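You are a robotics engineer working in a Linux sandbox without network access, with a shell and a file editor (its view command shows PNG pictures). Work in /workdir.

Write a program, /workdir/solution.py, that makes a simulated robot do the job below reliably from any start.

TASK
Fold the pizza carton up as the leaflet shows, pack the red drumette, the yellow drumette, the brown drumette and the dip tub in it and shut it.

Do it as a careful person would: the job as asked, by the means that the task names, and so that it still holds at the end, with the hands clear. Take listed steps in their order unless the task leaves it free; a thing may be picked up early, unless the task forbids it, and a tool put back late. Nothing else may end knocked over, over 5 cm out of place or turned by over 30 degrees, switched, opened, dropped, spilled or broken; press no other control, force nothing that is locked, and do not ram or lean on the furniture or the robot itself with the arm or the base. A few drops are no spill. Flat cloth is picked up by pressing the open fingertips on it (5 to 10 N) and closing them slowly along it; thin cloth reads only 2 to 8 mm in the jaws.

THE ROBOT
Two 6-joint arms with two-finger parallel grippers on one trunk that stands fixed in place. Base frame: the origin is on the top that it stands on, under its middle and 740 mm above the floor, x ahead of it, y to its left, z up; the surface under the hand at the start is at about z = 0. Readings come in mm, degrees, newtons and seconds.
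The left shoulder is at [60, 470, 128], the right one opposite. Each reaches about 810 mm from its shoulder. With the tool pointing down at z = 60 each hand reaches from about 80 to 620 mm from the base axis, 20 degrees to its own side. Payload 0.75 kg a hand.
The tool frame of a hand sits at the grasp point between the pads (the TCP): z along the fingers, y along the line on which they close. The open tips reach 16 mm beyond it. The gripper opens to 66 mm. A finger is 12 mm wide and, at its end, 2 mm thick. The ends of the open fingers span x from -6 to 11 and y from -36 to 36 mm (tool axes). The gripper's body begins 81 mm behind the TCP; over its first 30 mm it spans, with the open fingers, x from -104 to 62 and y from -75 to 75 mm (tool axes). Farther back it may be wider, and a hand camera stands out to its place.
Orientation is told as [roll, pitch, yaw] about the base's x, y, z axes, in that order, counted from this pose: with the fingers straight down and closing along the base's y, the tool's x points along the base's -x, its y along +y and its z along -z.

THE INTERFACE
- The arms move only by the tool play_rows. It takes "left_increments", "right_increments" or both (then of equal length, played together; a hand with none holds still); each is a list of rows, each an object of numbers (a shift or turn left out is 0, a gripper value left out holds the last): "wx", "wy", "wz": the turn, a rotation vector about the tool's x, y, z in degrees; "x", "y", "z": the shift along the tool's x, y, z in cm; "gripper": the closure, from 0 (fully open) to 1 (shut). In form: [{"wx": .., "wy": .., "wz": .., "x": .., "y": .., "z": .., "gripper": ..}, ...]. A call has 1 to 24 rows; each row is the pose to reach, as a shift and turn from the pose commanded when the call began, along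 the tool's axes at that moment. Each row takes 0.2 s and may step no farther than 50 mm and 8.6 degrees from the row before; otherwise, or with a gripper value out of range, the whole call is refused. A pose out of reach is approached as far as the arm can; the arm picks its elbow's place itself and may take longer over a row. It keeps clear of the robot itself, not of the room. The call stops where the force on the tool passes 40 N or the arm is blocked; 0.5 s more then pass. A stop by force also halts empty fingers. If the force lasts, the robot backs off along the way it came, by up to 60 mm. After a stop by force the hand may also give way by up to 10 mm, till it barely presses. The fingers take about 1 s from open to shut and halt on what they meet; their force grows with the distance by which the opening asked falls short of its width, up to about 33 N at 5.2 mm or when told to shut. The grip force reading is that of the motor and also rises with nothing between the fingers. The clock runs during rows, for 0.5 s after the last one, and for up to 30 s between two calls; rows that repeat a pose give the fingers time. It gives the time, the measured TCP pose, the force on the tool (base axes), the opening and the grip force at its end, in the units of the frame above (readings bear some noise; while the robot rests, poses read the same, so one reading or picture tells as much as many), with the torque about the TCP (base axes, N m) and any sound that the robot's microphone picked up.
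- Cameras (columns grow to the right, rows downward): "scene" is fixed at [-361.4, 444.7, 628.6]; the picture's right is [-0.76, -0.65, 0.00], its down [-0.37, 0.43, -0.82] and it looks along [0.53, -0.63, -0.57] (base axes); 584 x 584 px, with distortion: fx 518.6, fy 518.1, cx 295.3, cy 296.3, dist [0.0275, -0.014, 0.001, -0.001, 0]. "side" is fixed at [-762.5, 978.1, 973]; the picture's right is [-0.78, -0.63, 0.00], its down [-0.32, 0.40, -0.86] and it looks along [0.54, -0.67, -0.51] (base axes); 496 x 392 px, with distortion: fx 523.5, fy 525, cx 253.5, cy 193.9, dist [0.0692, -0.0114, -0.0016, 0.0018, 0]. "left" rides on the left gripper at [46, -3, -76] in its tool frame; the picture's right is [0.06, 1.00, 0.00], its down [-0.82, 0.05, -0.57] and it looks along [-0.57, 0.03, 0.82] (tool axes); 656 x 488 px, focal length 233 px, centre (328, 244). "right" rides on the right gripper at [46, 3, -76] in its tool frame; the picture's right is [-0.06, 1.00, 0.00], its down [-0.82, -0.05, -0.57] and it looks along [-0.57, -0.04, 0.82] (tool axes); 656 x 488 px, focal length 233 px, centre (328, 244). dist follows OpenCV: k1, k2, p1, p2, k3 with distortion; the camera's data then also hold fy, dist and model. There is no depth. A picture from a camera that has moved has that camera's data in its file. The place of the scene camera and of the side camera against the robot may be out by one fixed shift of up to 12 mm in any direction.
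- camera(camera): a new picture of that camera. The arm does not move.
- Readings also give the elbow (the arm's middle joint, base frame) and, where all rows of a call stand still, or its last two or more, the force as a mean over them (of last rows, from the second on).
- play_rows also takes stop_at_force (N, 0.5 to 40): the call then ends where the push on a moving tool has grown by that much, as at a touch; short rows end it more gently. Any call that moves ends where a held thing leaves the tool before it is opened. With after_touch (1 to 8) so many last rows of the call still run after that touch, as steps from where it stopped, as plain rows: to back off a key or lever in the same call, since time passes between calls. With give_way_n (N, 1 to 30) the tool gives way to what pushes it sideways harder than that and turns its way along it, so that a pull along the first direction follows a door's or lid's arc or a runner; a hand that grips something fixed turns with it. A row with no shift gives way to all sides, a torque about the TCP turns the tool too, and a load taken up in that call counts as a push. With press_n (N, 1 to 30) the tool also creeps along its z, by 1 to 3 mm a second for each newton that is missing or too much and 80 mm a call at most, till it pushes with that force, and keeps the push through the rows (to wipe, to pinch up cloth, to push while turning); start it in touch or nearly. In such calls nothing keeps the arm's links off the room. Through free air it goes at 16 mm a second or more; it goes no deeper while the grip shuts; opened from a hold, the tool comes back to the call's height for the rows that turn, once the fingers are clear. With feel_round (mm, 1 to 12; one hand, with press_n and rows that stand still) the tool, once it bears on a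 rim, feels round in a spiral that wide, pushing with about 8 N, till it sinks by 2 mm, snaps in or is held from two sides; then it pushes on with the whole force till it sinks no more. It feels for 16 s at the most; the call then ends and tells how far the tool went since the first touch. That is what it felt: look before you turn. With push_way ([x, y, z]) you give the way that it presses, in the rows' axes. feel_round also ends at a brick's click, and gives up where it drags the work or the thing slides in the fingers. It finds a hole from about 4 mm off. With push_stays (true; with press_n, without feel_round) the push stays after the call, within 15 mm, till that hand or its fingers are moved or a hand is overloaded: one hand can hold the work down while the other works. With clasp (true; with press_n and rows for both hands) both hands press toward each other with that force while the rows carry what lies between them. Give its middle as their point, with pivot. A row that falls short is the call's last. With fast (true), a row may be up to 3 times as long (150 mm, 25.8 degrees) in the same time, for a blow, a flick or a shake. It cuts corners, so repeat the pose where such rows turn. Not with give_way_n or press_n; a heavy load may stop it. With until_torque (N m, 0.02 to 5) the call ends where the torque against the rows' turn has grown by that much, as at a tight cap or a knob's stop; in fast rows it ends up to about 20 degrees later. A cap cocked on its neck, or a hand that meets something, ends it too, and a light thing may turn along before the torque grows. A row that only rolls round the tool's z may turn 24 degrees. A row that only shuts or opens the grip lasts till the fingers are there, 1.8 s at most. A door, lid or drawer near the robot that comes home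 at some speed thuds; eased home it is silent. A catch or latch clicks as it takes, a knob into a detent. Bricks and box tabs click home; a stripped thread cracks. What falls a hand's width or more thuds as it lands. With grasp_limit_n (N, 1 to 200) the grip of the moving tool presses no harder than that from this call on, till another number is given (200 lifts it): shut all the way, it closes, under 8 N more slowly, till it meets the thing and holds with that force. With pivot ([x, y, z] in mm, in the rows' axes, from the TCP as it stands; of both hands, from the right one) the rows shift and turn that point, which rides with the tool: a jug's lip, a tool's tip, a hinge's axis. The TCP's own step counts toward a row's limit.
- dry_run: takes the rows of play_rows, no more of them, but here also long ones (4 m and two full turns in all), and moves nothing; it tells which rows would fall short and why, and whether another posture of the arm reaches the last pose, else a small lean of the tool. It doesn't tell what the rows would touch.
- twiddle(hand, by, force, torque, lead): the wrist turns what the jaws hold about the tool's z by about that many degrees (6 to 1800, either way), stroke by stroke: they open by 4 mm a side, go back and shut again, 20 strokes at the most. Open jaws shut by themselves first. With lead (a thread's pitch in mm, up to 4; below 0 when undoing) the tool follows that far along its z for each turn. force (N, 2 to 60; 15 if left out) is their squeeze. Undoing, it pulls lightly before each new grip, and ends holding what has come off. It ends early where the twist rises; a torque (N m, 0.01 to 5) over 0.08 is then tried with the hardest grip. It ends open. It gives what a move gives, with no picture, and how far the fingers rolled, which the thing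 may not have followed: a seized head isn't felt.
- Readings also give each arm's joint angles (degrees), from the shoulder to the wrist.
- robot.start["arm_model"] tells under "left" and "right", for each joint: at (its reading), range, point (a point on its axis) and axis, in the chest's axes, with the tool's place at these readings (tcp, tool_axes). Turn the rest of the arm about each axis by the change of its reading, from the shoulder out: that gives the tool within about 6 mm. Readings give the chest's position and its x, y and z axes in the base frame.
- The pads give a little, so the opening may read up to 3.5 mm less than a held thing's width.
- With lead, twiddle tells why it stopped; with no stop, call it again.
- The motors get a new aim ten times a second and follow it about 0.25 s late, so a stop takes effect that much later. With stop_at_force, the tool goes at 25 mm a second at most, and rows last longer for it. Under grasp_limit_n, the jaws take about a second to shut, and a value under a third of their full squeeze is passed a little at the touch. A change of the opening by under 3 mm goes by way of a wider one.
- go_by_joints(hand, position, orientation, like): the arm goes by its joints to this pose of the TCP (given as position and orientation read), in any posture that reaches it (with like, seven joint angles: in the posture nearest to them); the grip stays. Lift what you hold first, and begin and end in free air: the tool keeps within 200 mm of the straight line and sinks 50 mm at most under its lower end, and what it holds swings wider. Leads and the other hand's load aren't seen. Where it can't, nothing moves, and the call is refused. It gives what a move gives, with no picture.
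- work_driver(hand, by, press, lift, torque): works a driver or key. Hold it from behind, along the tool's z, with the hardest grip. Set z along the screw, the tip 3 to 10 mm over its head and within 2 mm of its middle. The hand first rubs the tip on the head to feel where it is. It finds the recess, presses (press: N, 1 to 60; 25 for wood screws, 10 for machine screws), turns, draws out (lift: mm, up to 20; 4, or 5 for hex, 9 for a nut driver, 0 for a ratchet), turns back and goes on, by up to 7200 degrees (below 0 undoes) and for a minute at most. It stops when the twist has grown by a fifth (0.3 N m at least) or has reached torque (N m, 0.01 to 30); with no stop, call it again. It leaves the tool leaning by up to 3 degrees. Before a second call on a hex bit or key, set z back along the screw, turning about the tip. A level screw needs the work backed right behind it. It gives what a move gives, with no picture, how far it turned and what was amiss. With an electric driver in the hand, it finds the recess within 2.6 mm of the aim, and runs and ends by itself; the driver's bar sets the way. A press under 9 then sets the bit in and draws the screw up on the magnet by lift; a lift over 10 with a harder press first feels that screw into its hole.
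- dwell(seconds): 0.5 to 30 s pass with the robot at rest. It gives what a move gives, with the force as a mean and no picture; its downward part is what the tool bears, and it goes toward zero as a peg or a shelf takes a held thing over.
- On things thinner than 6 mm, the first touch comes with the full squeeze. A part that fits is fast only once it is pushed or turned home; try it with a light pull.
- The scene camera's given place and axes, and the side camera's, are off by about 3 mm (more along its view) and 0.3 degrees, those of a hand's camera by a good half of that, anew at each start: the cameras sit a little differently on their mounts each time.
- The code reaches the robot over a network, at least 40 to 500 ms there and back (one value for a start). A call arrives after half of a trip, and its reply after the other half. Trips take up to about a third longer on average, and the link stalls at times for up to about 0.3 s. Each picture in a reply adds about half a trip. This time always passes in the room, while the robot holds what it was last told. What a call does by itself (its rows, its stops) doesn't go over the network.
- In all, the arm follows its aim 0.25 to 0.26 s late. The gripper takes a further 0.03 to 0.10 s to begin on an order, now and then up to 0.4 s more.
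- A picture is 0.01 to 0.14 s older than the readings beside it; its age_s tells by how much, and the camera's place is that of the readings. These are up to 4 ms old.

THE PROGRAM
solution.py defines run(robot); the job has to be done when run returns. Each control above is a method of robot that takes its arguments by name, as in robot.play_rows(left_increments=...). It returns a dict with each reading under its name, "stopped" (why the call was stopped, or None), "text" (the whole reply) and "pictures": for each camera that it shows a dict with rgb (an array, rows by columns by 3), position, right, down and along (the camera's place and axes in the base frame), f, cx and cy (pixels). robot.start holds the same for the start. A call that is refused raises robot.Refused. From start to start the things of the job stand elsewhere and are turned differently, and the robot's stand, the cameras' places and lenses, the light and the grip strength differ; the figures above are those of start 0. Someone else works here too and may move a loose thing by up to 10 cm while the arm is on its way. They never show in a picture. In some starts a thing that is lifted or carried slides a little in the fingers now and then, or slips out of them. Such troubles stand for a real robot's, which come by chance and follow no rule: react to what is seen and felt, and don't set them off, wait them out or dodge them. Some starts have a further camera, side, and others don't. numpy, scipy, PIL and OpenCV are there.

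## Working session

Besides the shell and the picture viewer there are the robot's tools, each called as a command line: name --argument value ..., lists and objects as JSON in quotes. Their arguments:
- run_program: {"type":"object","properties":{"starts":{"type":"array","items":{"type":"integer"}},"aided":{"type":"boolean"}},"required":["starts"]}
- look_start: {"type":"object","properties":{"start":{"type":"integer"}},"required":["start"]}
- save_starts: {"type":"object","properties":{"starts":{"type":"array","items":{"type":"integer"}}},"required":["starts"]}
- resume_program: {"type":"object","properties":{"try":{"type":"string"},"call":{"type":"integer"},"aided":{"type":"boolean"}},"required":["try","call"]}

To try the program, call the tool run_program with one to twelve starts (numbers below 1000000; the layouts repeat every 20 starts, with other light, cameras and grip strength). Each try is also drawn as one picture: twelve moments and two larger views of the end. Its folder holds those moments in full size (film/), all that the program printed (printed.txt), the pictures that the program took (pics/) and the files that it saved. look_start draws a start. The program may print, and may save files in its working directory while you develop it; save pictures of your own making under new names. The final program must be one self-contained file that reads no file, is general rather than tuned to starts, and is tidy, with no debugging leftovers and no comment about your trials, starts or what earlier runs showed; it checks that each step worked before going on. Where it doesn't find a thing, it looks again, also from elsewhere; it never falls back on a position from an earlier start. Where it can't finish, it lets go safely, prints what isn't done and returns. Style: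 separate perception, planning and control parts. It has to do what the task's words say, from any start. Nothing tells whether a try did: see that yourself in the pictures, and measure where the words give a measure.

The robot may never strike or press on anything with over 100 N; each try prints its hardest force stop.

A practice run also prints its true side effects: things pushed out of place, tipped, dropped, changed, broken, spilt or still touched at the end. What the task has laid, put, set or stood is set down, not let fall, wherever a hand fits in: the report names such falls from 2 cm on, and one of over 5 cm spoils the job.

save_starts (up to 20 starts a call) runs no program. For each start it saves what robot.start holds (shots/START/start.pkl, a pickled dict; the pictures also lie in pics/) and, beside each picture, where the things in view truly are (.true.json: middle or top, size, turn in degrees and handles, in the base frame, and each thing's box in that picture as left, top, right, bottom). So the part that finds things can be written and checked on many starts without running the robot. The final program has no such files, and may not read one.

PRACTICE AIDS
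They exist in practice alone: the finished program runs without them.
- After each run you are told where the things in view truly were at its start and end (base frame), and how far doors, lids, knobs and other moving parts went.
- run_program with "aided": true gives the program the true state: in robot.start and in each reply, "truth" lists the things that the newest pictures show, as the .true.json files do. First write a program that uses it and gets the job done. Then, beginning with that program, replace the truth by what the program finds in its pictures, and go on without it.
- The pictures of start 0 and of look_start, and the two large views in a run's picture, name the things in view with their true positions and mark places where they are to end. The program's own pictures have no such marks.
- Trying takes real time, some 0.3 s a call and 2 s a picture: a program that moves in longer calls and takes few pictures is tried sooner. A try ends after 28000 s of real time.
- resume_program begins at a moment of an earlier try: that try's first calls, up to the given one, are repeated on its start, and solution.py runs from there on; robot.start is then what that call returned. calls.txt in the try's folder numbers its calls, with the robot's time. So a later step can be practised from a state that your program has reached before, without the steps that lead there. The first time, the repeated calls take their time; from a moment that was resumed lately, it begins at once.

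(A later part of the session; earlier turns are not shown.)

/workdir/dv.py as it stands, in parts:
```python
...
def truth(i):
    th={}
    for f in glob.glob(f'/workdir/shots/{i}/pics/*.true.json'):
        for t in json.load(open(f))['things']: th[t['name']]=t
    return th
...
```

```bash
cd /workdir && ls && wc -l src/* exp/*
```

```text
__pycache__
dv.py
exp
last.sh
mk.sh
mont.py
pics
runs
shots
solution.py
src
start0
tmp
  134 src/ctl.py
   67 src/devlib.py
   31 src/fold0.py
   29 src/kin.py
   25 src/vis0.py
  124 src/vis1.py
   20 exp/cal.py
   21 exp/e1.py
   14 exp/e10.py
   25 exp/e11.py
   15 exp/e2.py
   27 exp/e3.py
   22 exp/e4.py
   15 exp/e5.py
   19 exp/e6.py
   23 exp/e7.py
   40 exp/e8.py
   20 exp/e9.py
  671 total
```

```bash
cd /workdir && cat src/kin.py src/vis0.py src/vis1.py
```

```text
import numpy as np
from scipy.spatial.transform import Rotation as Rot
SIDE={'left':-1,'right':1}
UPPER,FORE,HAND,KINK=305.9,300.0,199.7,11.31
LIM=np.array([[-175,175],[-104,70],[2,178],[-175,175],[-105,126],[-175,175.]])
RT=np.array([[0,0,1.],[0,1,0],[-1,0,0]])
def _rx(a): a=np.radians(a); c,s=np.cos(a),np.sin(a); return np.array([[1,0,0],[0,c,-s],[0,s,c]])
def _ry(a): a=np.radians(a); c,s=np.cos(a),np.sin(a); return np.array([[c,0,s],[0,1,0],[-s,0,c]])
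def _rz(a): a=np.radians(a); c,s=np.cos(a),np.sin(a); return np.array([[c,-s,0],[s,c,0],[0,0,1]])
def fk(h,q,full=False):
    s=SIDE[h]; sh=np.array([60,-470.*s,127.9]); A=_rz(s*q[0])
    el=sh+A@_ry(q[1]+KINK)@[0,0,UPPER]; B=A@_ry(q[1]+q[2]-90); wr=el+B@[FORE,0,0]
    C=B@_rx(s*q[3]); D=C@_ry(q[4]); E=D@_rx(s*q[5])
    T=np.eye(4); T[:3,:3]=E@RT; T[:3,3]=wr+E@[HAND,0,0]
    if full: return T,np.array([sh,sh,el,wr,wr,wr]),np.array([[0,0,s],A[:,1],A[:,1],s*B[:,0],C[:,1],s*D[:,0]])
    return T
def ik(h,T):
    s=SIDE[h]; E=T[:3,:3]@RT.T; w=T[:3,3]-E[:,0]*HAND-[60,-470.*s,127.9]
    q1=np.degrees(np.arctan2(w[1],w[0])); r=np.hypot(w[0],w[1]); d=np.linalg.norm(w)
    if d>UPPER+FORE-0.5: return None
    up=np.degrees(np.arctan2(r,w[2])-np.arccos((UPPER**2+d*d-FORE**2)/(2*UPPER*d)))
    el=UPPER*np.array([np.sin(np.radians(up)),np.cos(np.radians(up))])
    fo=np.degrees(np.arctan2(el[1]-w[2],r-el[0])); q2=up-KINK
    M=(_rz(q1)@_ry(fo)).T@E
    q5=np.degrees(np.arccos(np.clip(M[0,0],-1,1))); q4=np.degrees(np.arctan2(M[1,0],-M[2,0])); q6=np.degrees(np.arctan2(M[0,1],M[0,2]))
    return np.array([s*q1,q2,fo+90-q2,s*q4,q5,s*q6])
def margin(h,T):
    q=ik(h,T)
    return -99 if q is None else float(np.minimum(q-LIM[:,0],LIM[:,1]-q).min())
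import numpy as np, cv2
from scipy.spatial.transform import Rotation as Rot
CARD=3.0
def mirror(pts): return [(-x,y) for x,y in pts]
def _panels():
    P={}
    def add(n,parent,hinge,axis,poly): P[n]=dict(parent=parent,hinge=np.array([*hinge,CARD/2]),axis=np.array(axis,float),poly=np.array(poly,float))
    def rect(x,y0,y1): return [(-x,y0),(x,y0),(x,y1),(-x,y1)]
    add('base',None,(0,0),(1,0,0),rect(91.5,-86.5,86.5))
    for s,k in((1,'R'),(-1,'L')):
        m=(lambda p:p) if s>0 else mirror
        add(k+'S','base',(s*91.5,0),(0,-s,0),m([(91.5,-83.2),(139.5,-83.2),(139.5,83.2),(91.5,83.2)]))
        add(k+'FE',k+'S',(0,-83.2),(-1,0,0),m([(94.5,-83.2),(138.5,-83.2),(138.5,-121),(129,-142),(94.5,-142)]))
        add(k+'BE',k+'S',(0,83.2),(1,0,0),m([(94.5,83.2),(138.5,83.2),(138.5,119),(129,138.5),(94.5,138.5)]))
    add('FW','base',(0,-86.5),(-1,0,0),rect(91.5,-134.5,-86.5))
    add('WT','FW',(0,-134.5),(-1,0,0),rect(88,-141.2,-134.5))
    add('IW','WT',(0,-141.2),(-1,0,0),rect(88,-186.5,-141.2))
    add('BW','base',(0,86.5),(1,0,0),rect(91.5,86.5,134.5))
    add('LID','BW',(0,134.5),(1,0,0),rect(86.5,134.5,298.3))
    add('FL','LID',(0,298.3),(1,0,0),[(-82,298.3),(82,298.3),(71,336),(-71,336)])
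    for s,k in((1,'R'),(-1,'L')):
        m=(lambda p:p) if s>0 else mirror
        add(k+'W','LID',(s*86.5,0),(0,-s,0),m([(86.5,141),(98,146),(112,162),(124,186),(124,278),(86.5,294)]))
    return P
PANELS=_panels()
def panel_frames(angles):
    """4x4 place of every panel (flat-blank coordinates -> carton frame)."""
    F={}
    for n,p in PANELS.items():
        if p['parent'] is None: F[n]=np.eye(4); continue
        T=np.eye(4); a=np.radians(angles.get(n,0.))
        if a:
            k=p['axis']; K=np.array([[0,-k[2],k[1]],[k[2],0,-k[0]],[-k[1],k[0],0]])
            T[:3,:3]=np.eye(3)+np.sin(a)*K+(1-np.cos(a))*K@K; T[:3,3]=p['hinge']-T[:3,:3]@p['hinge']
        F[n]=F[p['parent']]@T
    return F
def _marks():
    M=[]
    def line(panel,kind,a,b,inward=None):
        a,b=np.array(a,float),np.array(b,float); n=max(1,round(np.linalg.norm(b-a)/24))
        for i in range(n): M.append((panel,kind,a+(b-a)*i/n,a+(b-a)*(i+1)/n))
    def rim(panel,pts):
        c=PANELS[panel]['poly'].mean(0)
        for a,b in zip(pts[:-1],pts[1:]):
            d=np.subtract(b,a); e=c-a
            line(panel,'rim',*((a,b) if d[0]*e[1]-d[1]*e[0]>0 else (b,a)))
    for s,k in((1,'R'),(-1,'L')):
        m=(lambda p:p) if s>0 else mirror
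        line('base','crease',(s*91.5,-78),(s*91.5,78))
        line(k+'S','crease',(s*97,-83.2),(s*136,-83.2)); line(k+'S','crease',(s*97,83.2),(s*136,83.2))
        line('LID','crease',(s*86.5,148),(s*86.5,290))
        line('base','slot',(s*34,-79.3),(s*67,-79.3))
        line('FW','slit',(s*93,-88),(s*93,-133)); line('BW','slit',(s*93,88),(s*93,133))
        rim(k+'S',m([(139.5,-82),(139.5,82)]))
        rim(k+'FE',m([(138.5,-85),(138.5,-121),(129,-142),(96,-142)]))
        rim(k+'BE',m([(138.5,85),(138.5,119),(129,138.5),(108,138.5)]))
        rim('IW',m([(88,-146),(88,-186.5),(69,-186.5)])); rim('IW',m([(65,-189.5),(34,-189.5)]))
        rim(k+'W',m([(112,162),(124,186),(124,278),(88,293.4)]))
        rim('FL',m([(82,300),(71,336)]))
    rim('IW',[(-30,-186.5),(30,-186.5)]); rim('FL',[(-70,336),(70,336)])
    line('base','crease',(-28,-86.5),(28,-86.5)); line('base','crease',(-88,86.5),(88,86.5))
    line('WT','double',(-85,-137.85),(85,-137.85))
    line('BW','crease',(-84,134.5),(84,134.5)); line('LID','crease',(-80,298.3),(80,298.3))
    return M
MARKS=_marks()
class View:
    def __init__(s,pic):
        s.pic=pic
        f=cv2.GaussianBlur(pic['rgb'].astype(np.float32),(0,0),0.7)+3
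        L=np.log(f); s.grey=L.mean(2); s.chroma=(L[...,0]-L[...,1])-0.15*(L[...,1]-L[...,2])
        warm=(L[...,0]-L[...,2]>0.25)&(f[...,0]>40)
        s.level=np.median(s.grey[warm]) if warm.sum()>500 else np.median(s.grey)
        dark=(s.grey<s.level-0.85).astype(np.uint8)
        dark=cv2.morphologyEx(dark,cv2.MORPH_OPEN,np.ones((9,9),np.uint8))
        s.clear=1-cv2.dilate(dark,np.ones((7,7),np.uint8)).astype(np.float32)
        s.T=np.eye(4); s.T[:3,:3]=np.c_[pic['right'],pic['down'],pic['along']]; s.T[:3,:3]=Rot.from_matrix(s.T[:3,:3]).as_matrix(); s.T[:3,3]=pic['position']
    def pix(s,P):
        p=s.pic; z=np.maximum(P[...,2],5); x=P[...,0]/z; y=P[...,1]/z
        if 'dist' in p:
            k1,k2,p1,p2,k3=p['dist']; r2=np.minimum(x*x+y*y,1.5); k=1+k1*r2+k2*r2*r2+k3*r2**3
            x,y=x*k+2*p1*x*y+p2*(r2+2*x*x), y*k+p1*(r2+2*y*y)+2*p2*x*y
        return np.stack([p['f']*x+p['cx']-0.5,p.get('fy',p['f'])*y+p['cy']-0.5],-1)
def se3(v,about=np.zeros(3)):
    T=np.eye(4); T[:3,:3]=Rot.from_rotvec(v[3:6],degrees=True).as_matrix(); T[:3,3]=v[:3]+about-T[:3,:3]@about; return T
def xf(T,P): return P@T[:3,:3].T+T[:3,3]
from scipy.ndimage import gaussian_filter1d, map_coordinates, maximum_filter1d
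def responses(view,A,B,Q,kinds,reach):
    """A,B ends of marks, Q 1 mm inward of the middle (camera frame)."""
    a,b,q=view.pix(A),view.pix(B),view.pix(Q); mid=view.pix((A+B)/2)
    d=b-a; ln=np.linalg.norm(d,axis=1); n=np.c_[-d[:,1],d[:,0]]/np.maximum(ln,1e-6)[:,None]
    sc=((q-mid)*n).sum(1); n*=np.sign(sc)[:,None]; sc=np.abs(sc)
    pad=14; off=np.arange(-reach-pad,reach+pad+0.01,0.5); t=np.linspace(0.05,0.95,12)
    G=a[:,None,None]+d[:,None,None]*t[None,:,None,None]+n[:,None,None]*off[None,None,:,None]
    N=len(A); gx,gy=[G[...,i].reshape(N*12,-1).astype(np.float32) for i in(0,1)]
    get=lambda im,mode=cv2.BORDER_REPLICATE: cv2.remap(im,gx,gy,cv2.INTER_LINEAR,borderMode=mode).reshape(N,12,-1).mean(1)
    grey,chroma,clear=get(view.grey),get(view.chroma),get(view.clear,cv2.BORDER_CONSTANT)
    R=np.zeros_like(grey); sm=lambda x,sg,o=0: gaussian_filter1d(x,2*sg,order=o,mode='nearest')
    for i,k in enumerate(kinds):
        if k=='rim':
            c=-sm(chroma[i],1.5,1)*2*1.5*2.5/0.035; g=np.abs(sm(grey[i],1.0,1))*2*2.5/0.10
            r=np.tanh(np.maximum(c,0))*(0.7+0.3*np.tanh(g))
        else:
            w={'crease':1.8,'double':4.0,'slit':1.0,'slot':2.0}[k]; sg=np.clip(w*sc[i],1.0,6)
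            v=sm(grey[i],sg); sh=int(round(2*2.2*sg)); l=np.roll(v,sh)-v; rr=np.roll(v,-sh)-v
            r=np.tanh(np.maximum(np.minimum(l,rr)*0.6+0.2*(l+rr)*(np.minimum(l,rr)>0),0)/{'crease':0.06,'double':0.05,'slit':0.15,'slot':0.25}[k])
            r*={'crease':0.8,'double':0.6,'slit':1.3,'slot':1.5}[k]
        R[i]=r
    ok=(-maximum_filter1d(-clear,9,axis=1))>0.9
    R=np.where(ok,R,0)[:,2*pad:-2*pad]; ok=ok[:,2*pad:-2*pad]
    w=np.clip(ln/14,0,1)*(A[:,2]>15)*(B[:,2]>15)*(sc>0.12)
    return mid,n,R*w[:,None],ok*w[:,None]
def align(view,T,sig,about,rng=np.random.default_rng(0),stages=((36,3.0,1500),(14,1.5,300),(6,0.7,0),(4,0.5,0))):
    """T: carton->camera."""
    A=np.array([[*m[2],CARD] for m in MARKS]); B=np.array([[*m[3],CARD] for m in MARKS]); kinds=[m[1] for m in MARKS]
    D=(B-A)/np.linalg.norm(B-A,axis=1)[:,None]; Mid=(A+B)/2; Q=Mid+np.c_[-D[:,1],D[:,0],0*D[:,0]]
    x=np.zeros(6); place=lambda x: se3(x*sig,about)@T
    for reach,blur,nh in stages:
        Tx=place(x)
        mid,n,R,ok=responses(view,xf(Tx,A),xf(Tx,B),xf(Tx,Q),kinds,reach)
        J=np.stack([((view.pix(xf(place(x+0.01*e),Mid))-mid)*n).sum(1)/0.01 for e in np.eye(6)],1)
        use=ok.max(1)>0; J,R,ok=J[use],R[use],ok[use]
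        if len(J)<5: return None,0,0,None
        off=np.arange(-reach,reach+0.01,0.5)
        R=R+(ok.max(1,keepdims=True)-ok)*0.15
        H=np.vstack([np.zeros(6),rng.normal(size=(nh,6))*(1 if reach>20 else 0.25)])
        for bl,keep in((blur*2,60),(blur,12),(blur/2,1)):
            Rb=gaussian_filter1d(R,2*bl,axis=1,mode='nearest'); rows=np.arange(len(J))
            def score(H): return Rb[rows,np.clip(np.rint((H@J.T+reach)*2).astype(int),0,len(off)-1)].sum(1)-0.25*((H+x)**2).sum(1)
            H=H[np.argsort(-score(H))[:keep*2 if keep>1 else 4]]
            for it in range(8):
                e=H@J.T; K=np.exp(-0.5*((off[None,None]-e[...,None])/(bl+0.3))**2)*R[None]**2
                w=K.sum(2); tgt=(K*off).sum(2)/(w+1e-9); w=w/((bl+0.3)*5); w=w/(w+0.1)/(0.5+0.3*bl)**2
                Hs=np.einsum('hn,ni,nj->hij',w,J,J)+np.eye(6)
                H=np.linalg.solve(Hs,((w*tgt)@J-x)[...,None])[...,0]
            o=np.argsort(-score(H))[:keep]; H=H[o]; Hs=Hs[o]; w=w[o]; res=(tgt-H[:1]@J.T)[o]
        x=x+H[0]
    idx=np.clip(np.rint((H[0]@J.T+reach)*2).astype(int),0,len(off)-1)
    seen=ok[rows,idx]; q=(R[rows,idx]*(seen>0)).sum()/max(seen.sum(),1)
    return place(x),q,seen.sum(),dict(cov=np.linalg.inv(Hs[0])*np.outer(sig,sig),x=x,use=np.nonzero(use)[0],res=res[0],w=w[0],J=J)
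def draw(view,T,angles={},s=2):
    im=cv2.resize(np.clip(view.pic['rgb']*(150/np.exp(view.level)),0,255).astype(np.uint8),None,fx=s,fy=s,interpolation=cv2.INTER_CUBIC)
    F=panel_frames(angles)
    for n,p in PANELS.items():
        P=np.c_[p['poly'],np.full(len(p['poly']),CARD)]
        for a,b in zip(P,np.roll(P,1,0)):
            L=xf(T@F[n],np.linspace(a,b,max(2,int(np.linalg.norm(a-b)/4)))); L=L[L[:,2]>10]
            for u,v in (view.pix(L)+0.5)*s-0.5:
                if 0<u<im.shape[1] and 0<v<im.shape[0]: cv2.circle(im,(int(round(u)),int(round(v))),1,(0,0,255),-1)
    return im
```

```bash
cd /workdir && cat src/ctl.py src/fold0.py exp/e9.py exp/e11.py dv.py mk.sh last.sh mont.py
```

```text
HANDS=('left','right'); OPEN=66.0; R0=np.diag([-1.,1.,-1.])
def pose(p,R=np.eye(3)):
    T=np.eye(4); T[:3,:3]=R; T[:3,3]=p; return T
def turn(axis,deg):
    axis=np.asarray(axis,float); return Rot.from_rotvec(axis/np.linalg.norm(axis)*deg,degrees=True).as_matrix()
def rotvec(R): return Rot.from_matrix(R).as_rotvec(degrees=True)
inv=np.linalg.inv
def f1(v): return '['+' '.join(f'{x:.1f}' for x in v)+']'
def read_pose(r,h): return pose(r[h+'_position'],Rot.from_euler('xyz',r[h+'_orientation'],degrees=True).as_matrix()@R0)
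def cam_pose(pic): return pose(pic['position'],Rot.from_matrix(np.c_[pic['right'],pic['down'],pic['along']]).as_matrix())
def lag(h,q,way):
    T,P,A=fk(h,q,True); masses=((P[2],.5,2),(P[3],.5,3),((P[3]+T[:3,3])/2,1.,6))
    L=np.array([sum(m*np.cross(p-P[j],[0,0,-1])@A[j] for p,m,last in masses if j<last) for j in range(6)])/600
    return np.array([0,-1,-.5,-2.5,-.7,0])*L+way*(np.array([.17,.37,.18,.13,.24,.23])+np.array([0,.54,.34,0,0,0])*np.abs(L))
class Estimate:
    """state: per hand 6 joint offsets, 3 camera shift, 3 base shift; carton x,y,yaw"""
    def __init__(s,start):
        s.mount={h:inv(read_pose(start,h))@cam_pose(start['pictures'][h]) for h in HANDS}
        s.x=np.zeros(27); arm=[.5,.4,.4,2.5,.7,3.,1.2,1.2,.8,2.,2.,1.]
        s.P=np.diag(np.array(arm*2+[30,30,10.])**2)
    def part(s,h,x=None): x=s.x if x is None else x; i=12*HANDS.index(h); return x[i:i+6],x[i+6:i+9],x[i+9:i+12]
    def tool(s,h,q,x=None):
        dq,_,b=s.part(h,x); T=fk(h,q+dq); T[:3,3]+=b; return T
    def joints(s,h,T):
        dq,_,b=s.part(h); T=T.copy(); T[:3,3]-=b; q=ik(h,T); return None if q is None else q-dq
    def camera(s,h,q,x=None):
        M=s.mount[h].copy(); M[:3,3]+=s.part(h,x)[1]; return s.tool(h,q,x)@M
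    def carton(s,x=None):
        x=s.x if x is None else x; return pose([x[24],x[25],0],_rz(x[26]))
    def loosen(s,mm,deg): s.P[24:,24:]+=np.diag([mm*mm,mm*mm,deg*deg])
    def predict(s,h,q):
        f=lambda x: inv(s.camera(h,q,x))@s.carton(x); T=f(s.x); about=inv(s.mount[h])[:3,3]
        def diff(T2):
            D=T2@inv(T); return np.r_[xf(D,about)-about,rotvec(D[:3,:3])]
        H=np.stack([diff(f(s.x+0.01*e))/0.01 for e in np.eye(27)],1)
        return T,H,about,diff
    def update(s,H,e,R):
        S=H@s.P@H.T+R; K=s.P@H.T@inv(S); s.x=s.x+K@e; s.P=s.P-K@S@K.T; return float(e@inv(S)@e)
LOG=open('log.txt','w')
def log(*a): print(*a,file=LOG,flush=True)
SHORT={'left side':'LS','right side':'RS','left front ear':'LFE','right front ear':'RFE','left back ear':'LBE','right back ear':'RBE','front wall':'FW','wall top':'WT','inner wall':'IW','back wall':'BW','lid':'LID','lid flap':'FL','left lid wing':'LW','right lid wing':'RW'}
class Bot:
    def __init__(s,robot):
        s.r=robot; s.last=robot.start; s.th={}; s.n=0; s.ff=1.; s.est=Estimate(robot.start); s.note(robot.start)
        s.cmd={h:read_pose(s.last,h) for h in HANDS}; s.goal={h:s.tool(h) for h in HANDS}; s.w={h:OPEN for h in HANDS}; s.way={h:np.zeros(6) for h in HANDS}; s.qg={h:s.q(h) for h in HANDS}
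    def note(s,r):
        if 'left_position' in r: s.last=r
        s.now={}
        for t in r.get('truth') or []: s.th[t['name']]=t; s.now[t['name']]=t
    def ang(s,k): return s.th['pizza carton '+{v:k for k,v in SHORT.items()}[k]]['now']
    def tr(s):
        o=''; t=s.now.get('pizza carton')
        if t: o+=f"C{[int(x) for x in t['centre']]} y{t['yaw']:.0f} "+(f"t{t['tilt']} " if t['tilt'] else '')
        for k,v in SHORT.items():
            t=s.now.get('pizza carton '+k)
            if t and abs(t['now'])>1.5: o+=f"{v}{t['now']:.0f} "
        return o
    def q(s,h): return ik(h,read_pose(s.last,h))
    def tool(s,h): return s.est.tool(h,s.q(h))
    def cam(s,c):
        r=s.r.camera(camera=c); s.n+=1; s.note(r); return r['pictures'][c]
    def look(s,h,loosen=(0,0)):
        s.est.loosen(*loosen); pic=s.cam(h); v=View(pic)
        q=ik(h,cam_pose(pic)@inv(s.est.mount[h]))
        T,H,about,diff=s.est.predict(h,q); sig=np.sqrt(np.diag(H@s.est.P@H.T))+[1,1,1,.4,.4,.4]
        T2,qual,n,info=align(v,T,sig,about)
        if T2 is None or qual<0.3: log(s.n,'look failed',qual,n); return
        m=s.est.update(H,diff(T2),info['cov']+np.diag([.4,.4,.4,.15,.15,.15])**2)
        log(s.n,f'look {h} q{qual:.2f} n{n:.0f} m{m:.1f} d{f1(diff(T2))} carton{f1(s.est.x[24:])}',s.tr())
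        for k in HANDS: s.goal[k]=s.est.tool(k,s.qg[k])
    def jump(s,h,T):
        q=s.est.joints(h,T)
        if q is None or margin(h,fk(h,q))<1: raise RuntimeError(f'jump: {h} out of reach {q}')
        s.way[h]=np.clip((q-s.q(h))/0.3,-1,1); C=fk(h,q+lag(h,q,s.way[h])); qc=ik(h,C)
        r=s.r.go_by_joints(hand=h,position=[float(x) for x in C[:3,3]],orientation=[float(x) for x in Rot.from_matrix(C[:3,:3]@R0).as_euler('xyz',degrees=True)],like=[float(x) for x in np.insert(qc,2,0)])
        s.note(r); s.n+=1; s.cmd[h]=C; s.goal[h]=T; s.qg[h]=q; log(s.n,'jump',s.state(h),s.tr(),r['stopped'] or '')
    def state(s,h):
        r=s.last; Ci=inv(s.est.carton()); T=s.tool(h); e=Ci[:3,:3]@(T[:3,3]-s.goal[h][:3,3])
        return f" {h[0].upper()}{f1((Ci@T)[:3,3])} e{f1(e)} r{f1(Ci[:3,:3]@rotvec(T[:3,:3]@s.goal[h][:3,:3].T))} F{f1(Ci[:3,:3]@r[h+'_wrist_force'])} o{r[h+'_opening']} g{r[h+'_gripper_force']}"
    def path(s,h,ways,step,astep,snap=False):
        T,w=s.goal[h],s.w[h]; out=[]
        for way in ways:
            T1=T if way[0] is None else way[0]; w1=w if len(way)<2 or way[1] is None else way[1]; st=way[2] if len(way)>2 else step
            rv=rotvec(T[:3,:3].T@T1[:3,:3]); d=T1[:3,3]-T[:3,3]
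            n=int(max(1,np.ceil(np.linalg.norm(d)/st-1e-6),np.ceil(np.linalg.norm(rv)/astep)))
            out+=[(pose(T[:3,3]+d*i/n,T[:3,:3]@Rot.from_rotvec(rv*i/n,degrees=True).as_matrix()),w1 if w1==0 or snap else w+(w1-w)*i/n) for i in range(1,n+1)]
            T,w=T1,w1
        return out
    def go(s,tag='',step=25,astep=6,left=None,right=None,quiet=False,**opt):
        P={h:s.path(h,w,step,astep) for h,w in(('left',left),('right',right)) if w}
        n=max(map(len,P.values())); Q={}
        for h in P:
            P[h]+=[P[h][-1]]*(n-len(P[h])); Q[h]=[s.est.joints(h,T) for T,_ in P[h]]
            for q in Q[h]:
                if q is None or (q<LIM[:,0]+1).any() or (q>LIM[:,1]-1).any(): raise RuntimeError(f'{tag}: {h} out of reach {q}')
        for i in range(0,n,24):
            a={}; ends={}
            for h in P:
                rows=[]; w0=s.w[h]
                for q,(T,w) in zip(Q[h][i:i+24],P[h][i:i+24]):
                    s.way[h]=np.clip(s.way[h]+(q-s.qg[h])/0.15,-1,1); s.qg[h]=q
                    C=fk(h,q+lag(h,q,s.way[h]*s.ff)); D=inv(s.cmd[h])@C
                    row=dict(zip(('wx','wy','wz','x','y','z'),map(float,np.r_[rotvec(D[:3,:3]),D[:3,3]/10])))
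                    if abs(w-w0)>1e-6: row['gripper']=float(np.clip(1-w/OPEN,0,1)); w0=w
                    rows.append(row)
                a[h+'_increments']=rows; ends[h]=(C,T,w)
            r=s.r.play_rows(**a,**opt); s.n+=1; s.note(r); o=f'{s.n} {tag}'
            for h in P:
                s.cmd[h],s.goal[h],s.w[h]=ends[h]; o+=s.state(h)
            extra={k:str(v)[:100] for k,v in r.items() if k not in('text','truth','pictures','time_s') and not k.startswith(('left_','right_','chest','left joints','right joints','stops so','stopped in')) and v}
            if not quiet or extra: log(o,s.tr(),extra or '')
            if r['stopped']:
                for h in P: s.cmd[h]=read_pose(r,h); s.goal[h]=s.tool(h); s.qg[h]=s.q(h)
                break
        return r
def travel(b,tag='',**goals):
    """joint-space move; goals: hand=(T,width)"""
    W={}
    for h,g in goals.items():
        qa,qb=ik(h,b.goal[h]),ik(h,g[0])
        if qb is None: raise RuntimeError(f'{tag}: {h} out of reach')
        n=1
        while True:
            Ts=[fk(h,qa+(qb-qa)*i/n) for i in range(n+1)]
            if all(np.linalg.norm(A[:3,3]-B[:3,3])<40 and np.linalg.norm(rotvec(A[:3,:3].T@B[:3,:3]))<7.4 for A,B in zip(Ts,Ts[1:])): break
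            n+=1
        W[h]=[(T,g[1] if len(g)>1 else None,45) for T in Ts[1:]]
    return b.go(tag,quiet=True,**W)
def down(yaw=0,lean=0,towards=0):
    """tool pointing down, turned by yaw, the fingers leaning by lean towards the heading towards"""
    return turn([np.sin(np.radians(towards)),-np.cos(np.radians(towards)),0],lean)@_rz(yaw)@R0
def tip(p,R,off=(3,0,15.5)): return pose(np.asarray(p,float)-R@np.array(off,float),R)
def init(b):
    t=b.th['pizza carton']; b.est.x[24:]=[*t['centre'][:2],t['yaw']]; b.est.P[24:,24:]=np.diag([9,9,1.])
EDGE={'LS':((-91.5,0),180,48),'RS':((91.5,0),0,48),'LW':((-86.5,232),180,37.5),'RW':((86.5,232),0,37.5),'FL':((0,298.3),90,37.7),'IW':((0,-141.2),-90,45.3)}
class Crease:
    """frame of a crease: x outward, y along, z up"""
    def __init__(s,b,name,h='right',flip=None,along=0):
        s.b,s.name,s.h=b,name,h; p,hd,s.L=EDGE[name]; s.F=b.est.carton()@pose([*p,0],_rz(hd))@pose([0,along,0]); s.d=61-s.L
        best=max((min(margin(h,s.P(a,50,yaw=y)) for a in(-3,20,40)),y) for y in(90,270)); s.yaw=best[1] if flip is None else flip; log(name,'margin',best)
    def P(s,phi,w=66,z=3,x=None,yaw=None):
        R=turn([0,-1,0],phi)@down(yaw or s.yaw); sg=-np.sign(R[0,1])
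        return s.F@tip([-s.d if x is None else x,0,z],R,(3,sg*w/2,15.5))
    def G(s,th,r=25):
        R=turn([0,-1,0],th-90); return s.F@pose(np.array([0,0,1.5])+R@[0,0,r],R@down(s.yaw))
    def go(s,tag,ways,press=None,**k):
        b=s.b
        if press: k.update(press_n=press,push_way=[float(v) for v in b.goal[s.h][:3,:3].T@[0,0,-1]])
        r=b.go(tag,quiet=True,**{s.h:ways},**k); T=inv(s.F)@b.tool(s.h); h=s.h
        log(tag,f"roll {np.degrees(np.arcsin(T[0,2])):.1f} p{f1(T[:3,3])} {b.tr()} o{r[h+'_opening']} g{r[h+'_gripper_force']} Fz{r[h+'_wrist_force'][2]} M{(s.F[:3,:3].T@r[h+'_wrist_torque'])[1]:.2f}")
        return r[h+'_opening']
    def lift(s,lean=-3.7,soft=6,hard=13,press=22,top=40):
        P=s.P; s.b.jump(s.h,P(lean,66,70))
        s.b.go('down',quiet=True,**{s.h:[(P(lean,66,15),66),(P(lean),66,4)]})
        s.go('press',[(None,)]*4,press)
        w=s.go('shut',[(P(lean,60),0)],press,grasp_limit_n=soft)
        w=s.go('roll',[(P(0,w),0)],press,astep=1.5)
        w=s.go('hard',[(None,)]*2,press,grasp_limit_n=hard)
        for a in (8,16,top):
            w=s.go('roll',[(P(a,w-(3 if a>20 else 0)),0)],press,astep=2.5)
            if w<s.L-4: return None
        return w
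    def leave(s):
        b=s.b; T=b.goal[s.h].copy(); T[2,3]+=70
        b.go('up',quiet=True,**{s.h:[(T,66)]})
def run(robot):
    b=Bot(robot); init(b); C=b.est.carton()
    for p,R in (((0,20,130),down(200,15,0)),((-40,0,90),down(130,10,-90)),((-60,30,90),down(290,15,90))):
        b.jump('right',C@pose(p,R)); b.look('right')
    for name,kw in (('LS',{}),('RS',dict(hard=15,press=24))):
        c=Crease(b,name); P=c.P; go=c.go
        w=c.lift(**kw)
        if w:
            go('hold',[(None,)]*15,15)
            go('open',[(P(40,w+5),w+5),(P(15,62),62),(P(-2,62),62)],press=12,astep=5)
            w=go('shut',[(P(-2,57),0)],grasp_limit_n=10,press=20)
            for a in (20,45): w=go('roll',[(P(a,w-3),0)],astep=4,press=20)
            go('hold',[(None,)]*15,15)
            go('open',[(P(45,w+5),w+5),(P(15,60),60),(P(-2,60),60)],press=12,astep=5)
            for w in (45,38,31,24,17,10): go(f'w{w}',[(P(-2,w),w),(None,)],press=20,step=2,grasp_limit_n=200)
            go('hold',[(None,)]*15,15)
            go('open',[(P(-2,60),60)],press=12,step=4)
            go('hold',[(None,)]*15)
        c.leave()
        b.jump('right',C@pose((0,20,130),down(200,15,0))); b.look('right',(10,5))
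def trial(b,name,lean,d,soft,hard,press,drag,astep,sink=0):
    c=Crease(b,name); c.d=d; P=c.P; h='right'; w0=min(66,c.L+d+5); out=[]
    def go(ways,pr=press,**k):
        if pr: k.update(press_n=pr,push_way=[float(v) for v in b.goal[h][:3,:3].T@[0,0,-1]])
        r=b.go('',quiet=True,right=ways,**k); T=inv(c.F)@b.tool(h)
        out.append(f"r{np.degrees(np.arcsin(T[0,2])):.1f} a{b.ang(name):.1f} o{r[h+'_opening']} g{r[h+'_gripper_force']} F{r[h+'_wrist_force'][2]:.0f}")
        return r[h+'_opening']
    b.go('down',quiet=True,right=[(P(lean,w0,15),w0),(P(lean,w0),w0,4)])
    z=3-sink
    go([(P(lean,w0,z),w0)]+[(None,)]*3)
    w=go([(P(lean,c.L+d,z),0)],grasp_limit_n=soft)
    w=go([(P(-1.5,w,z),0)],astep=1.5)
    w=go([(None,)]*2,grasp_limit_n=hard)
    w=go([(P(14,w,z,-d-drag),0)],astep=astep)
    log(name,lean,d,soft,hard,press,drag,astep,sink,'|',' | '.join(out[1:]))
    if w>c.L-3: go([(P(-2,w,z,-d-drag),0)],astep=5)
    T=b.goal[h].copy(); T[2,3]+=50; b.go('up',quiet=True,right=[(T,66)],grasp_limit_n=200)
    b.jump(h,P(0,66,80)); b.look(h,(8,3))
def run(robot):
    b=Bot(robot); init(b); C=b.est.carton()
    for p,R in (((0,20,130),down(200,15,0)),((-40,0,90),down(130,10,-90)),((-60,30,90),down(290,15,90))):
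        b.jump('right',C@pose(p,R)); b.look('right')
    for a in ((-4,13,6,13,18,10,2.5),(-4,13,6,10,18,10,2.5),(-4,13,6,17,18,10,2.5),(-4,4,6,13,16,0,2.5),(-4,4,6,13,16,10,2.5),(-4,4,6,17,16,10,5),
              (-4,13,6,13,0,10,2.5,5),(-4,4,6,13,0,10,2.5,5),(-4,4,6,17,0,0,5,5),(-4,13,6,10,0,0,2.5,6)):
        trial(b,'LS',*a)
import json,pickle,glob,numpy as np,cv2
def truth(i):
    th={}
    for f in glob.glob(f'/workdir/shots/{i}/pics/*.true.json'):
        for t in json.load(open(f))['things']: th[t['name']]=t
    return th
def start(i): return pickle.load(open(f'/workdir/shots/{i}/start.pkl','rb'))
def loadpic(f):
    p=json.load(open(f[:-4]+'.json')); p={k:(np.array(v) if isinstance(v,list) else v) for k,v in p.items()}
    p['rgb']=cv2.imread(f)[:,:,::-1].copy(); return p
def proj(p,P):
    P=np.asarray(P,float); d=P-p['position']
    z=d@p['along']; x=d@p['right']/z; y=d@p['down']/z
    if 'dist' in p:
        k1,k2,p1,p2,k3=p['dist']; r2=x*x+y*y; k=1+k1*r2+k2*r2*r2+k3*r2**3
        x,y=x*k+2*p1*x*y+p2*(r2+2*x*x), y*k+p1*(r2+2*y*y)+2*p2*x*y
    return np.stack([p['f']*x+p['cx'],p.get('fy',p['f'])*y+p['cy']],-1)
def rect(p,c,yaw,xr,yr,s,z=3):
    xs=np.arange(xr[0],xr[1],1/s); ys=np.arange(yr[1],yr[0],-1/s)
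    X,Y=np.meshgrid(xs,ys); a=np.radians(yaw)
    P=np.stack([c[0]+X*np.cos(a)-Y*np.sin(a),c[1]+X*np.sin(a)+Y*np.cos(a),0*X+z],-1)
    uv=proj(p,P).astype(np.float32)
    return cv2.remap(p['rgb'],uv[...,0],uv[...,1],cv2.INTER_CUBIC)
def save(f,im): cv2.imwrite(f,np.ascontiguousarray(im[:,:,::-1]))
#!/bin/bash
cd /workdir; cat "$@" > solution.py; python3 -m py_compile solution.py
#!/bin/bash
ls -d /workdir/runs/* | sort -t/ -k4 -n | tail -1
import sys
from PIL import Image, ImageDraw
def mont(files,out,cols=2,scale=1.0):
    ims=[Image.open(f).convert('RGB') for f in files]
    w=int(max(i.width for i in ims)*scale); h=int(max(i.height for i in ims)*scale)
    rows=(len(ims)+cols-1)//cols
    W=Image.new('RGB',(w*cols,h*rows))
    for k,(im,f) in enumerate(zip(ims,files)):
        im=im.resize((int(im.width*scale),int(im.height*scale)),Image.LANCZOS)
        ImageDraw.Draw(im).text((3,3),f.split('/')[-1][:-4],fill=(255,255,0))
        W.paste(im,(w*(k%cols),h*(k//cols)))
    W.save(out)
if __name__=='__main__':
    mont(sys.argv[3:],'/workdir/tmp/m.png',int(sys.argv[1]),float(sys.argv[2]))
```

View /workdir/start0/pics/000_scene.png

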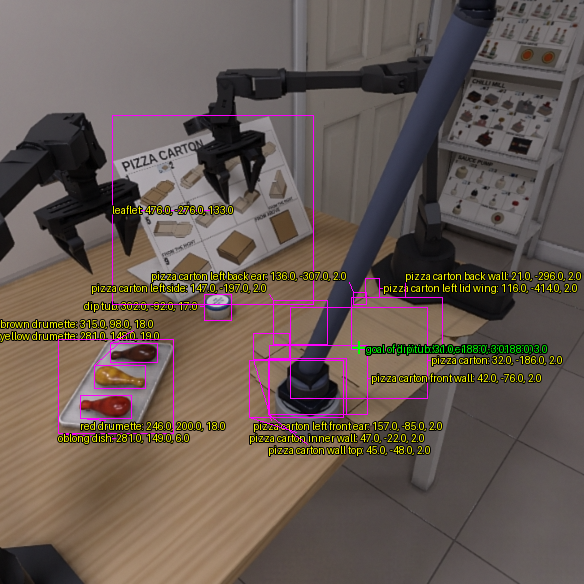

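```bash
cd /workdir && ls tmp pics runs | head -120; python3 -c "
from dv import *
for i in range(20):
    t=truth(i)
    def g(n):
        if n not in t: return '-'
        return str([int(x) for x in t[n]['centre'][:2]])+' '+str(int(t[n].get('yaw',0)))
    print(i,'C',g('pizza carton'),'dish',g('oblong dish'),'tub',g('dip tub'),'leaf',g('leaflet'))
print(json.dumps(truth(0)['pizza carton']))
print([k for k in truth(0)])
"
```

```text
pics:

runs:
002_start0
003_start17
004_start17
005_start17
006_start17
007_start17
008_start0
009_start0
010_start17
010_start3
011_start17
012_start17
013_start17
013_start37
014_start17
015_start17
016_start0
017_start0
018_start0
019_start17
020_start17
021_start17
022_start17
023_start17

tmp:
010_start17.png
010_start3.png
a.png
cal_out.pkl
m.png
scenes0.png
scenes12.png
scenes18.png
scenes6.png
t1.py
t2.py
t3.py
t4.py
t5.py
t6.py
0 C [32, -186] 175 dish [281, 149] 34 tub [302, -92] 98 leaf [476, -276] -93
1 C [56, -229] -162 dish [372, 125] 28 tub [139, 93] -139 leaf [477, -301] -79
2 C [94, -239] -162 dish [247, 331] -27 tub [238, 18] -55 leaf [452, -141] -93
3 C [135, -239] 179 dish [231, 108] 105 tub [333, -114] -118 leaf [551, -169] -110
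4 C [124, -210] 151 dish [95, 175] -17 tub [271, 67] 92 leaf [491, -135] -103
5 C [79, -215] 145 dish [306, 113] 130 tub [315, -160] -85 leaf [494, -266] -92
6 C [9, -194] 164 dish [163, 180] 99 tub [301, 50] 42 leaf [371, -299] -77
7 C [30, -199] 176 dish [284, 152] 76 tub [280, -161] -22 leaf [515, -167] -92
8 C [41, -270] 177 dish [160, 87] 7 tub [332, 21] -18 leaf [423, -346] -91
9 C [29, -210] 177 dish [405, -73] -86 tub [224, 33] -101 leaf [424, -451] -100
10 C [72, -200] 150 dish [309, 121] -4 tub [361, -101] 12 leaf [547, -188] -91
11 C [43, -172] 177 dish [335, 59] 125 tub [275, -108] -31 leaf [508, -286] -84
12 C [93, -258] 160 dish [276, 166] -5 tub [339, -183] 67 leaf [505, -333] -87
13 C [61, -238] -177 dish [336, 20] 22 tub [142, 21] -104 leaf [413, -375] -88
14 C [33, -179] -154 dish - tub [356, -218] -150 leaf [541, -208] -86
15 C [120, -146] 179 dish [301, 210] -117 tub [334, -21] 69 leaf [372, -322] -90
16 C [82, -183] -170 dish [92, 157] 111 tub [286, -81] -131 leaf [515, -137] -88
17 C [142, -191] -159 dish [310, 131] 0 tub [354, -98] -83 leaf [525, -262] -99
18 C [-1, -258] 175 dish [299, 224] -113 tub [375, -7] 20 leaf [332, -347] -87
19 C [110, -187] 155 dish [99, 177] 51 tub [372, 60] 156 leaf [395, -232] -91
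{"name": "pizza carton", "centre": [32.0, -186.0, 2.0], "size": [183.0, 173.0, 3.0], "yaw": 175.0, "tilt": 0, "foot_top_z": [0.0, 3.0]}
['pizza carton', 'red drumette', 'pizza carton inside', 'yellow drumette', 'brown drumette', 'dip tub', 'leaflet', 'oblong dish', 'pizza carton left side', 'pizza carton left back ear', 'pizza carton left front ear', 'pizza carton inner wall', 'pizza carton left lid wing', 'pizza carton wall top', 'pizza carton front wall', 'pizza carton back wall']
```

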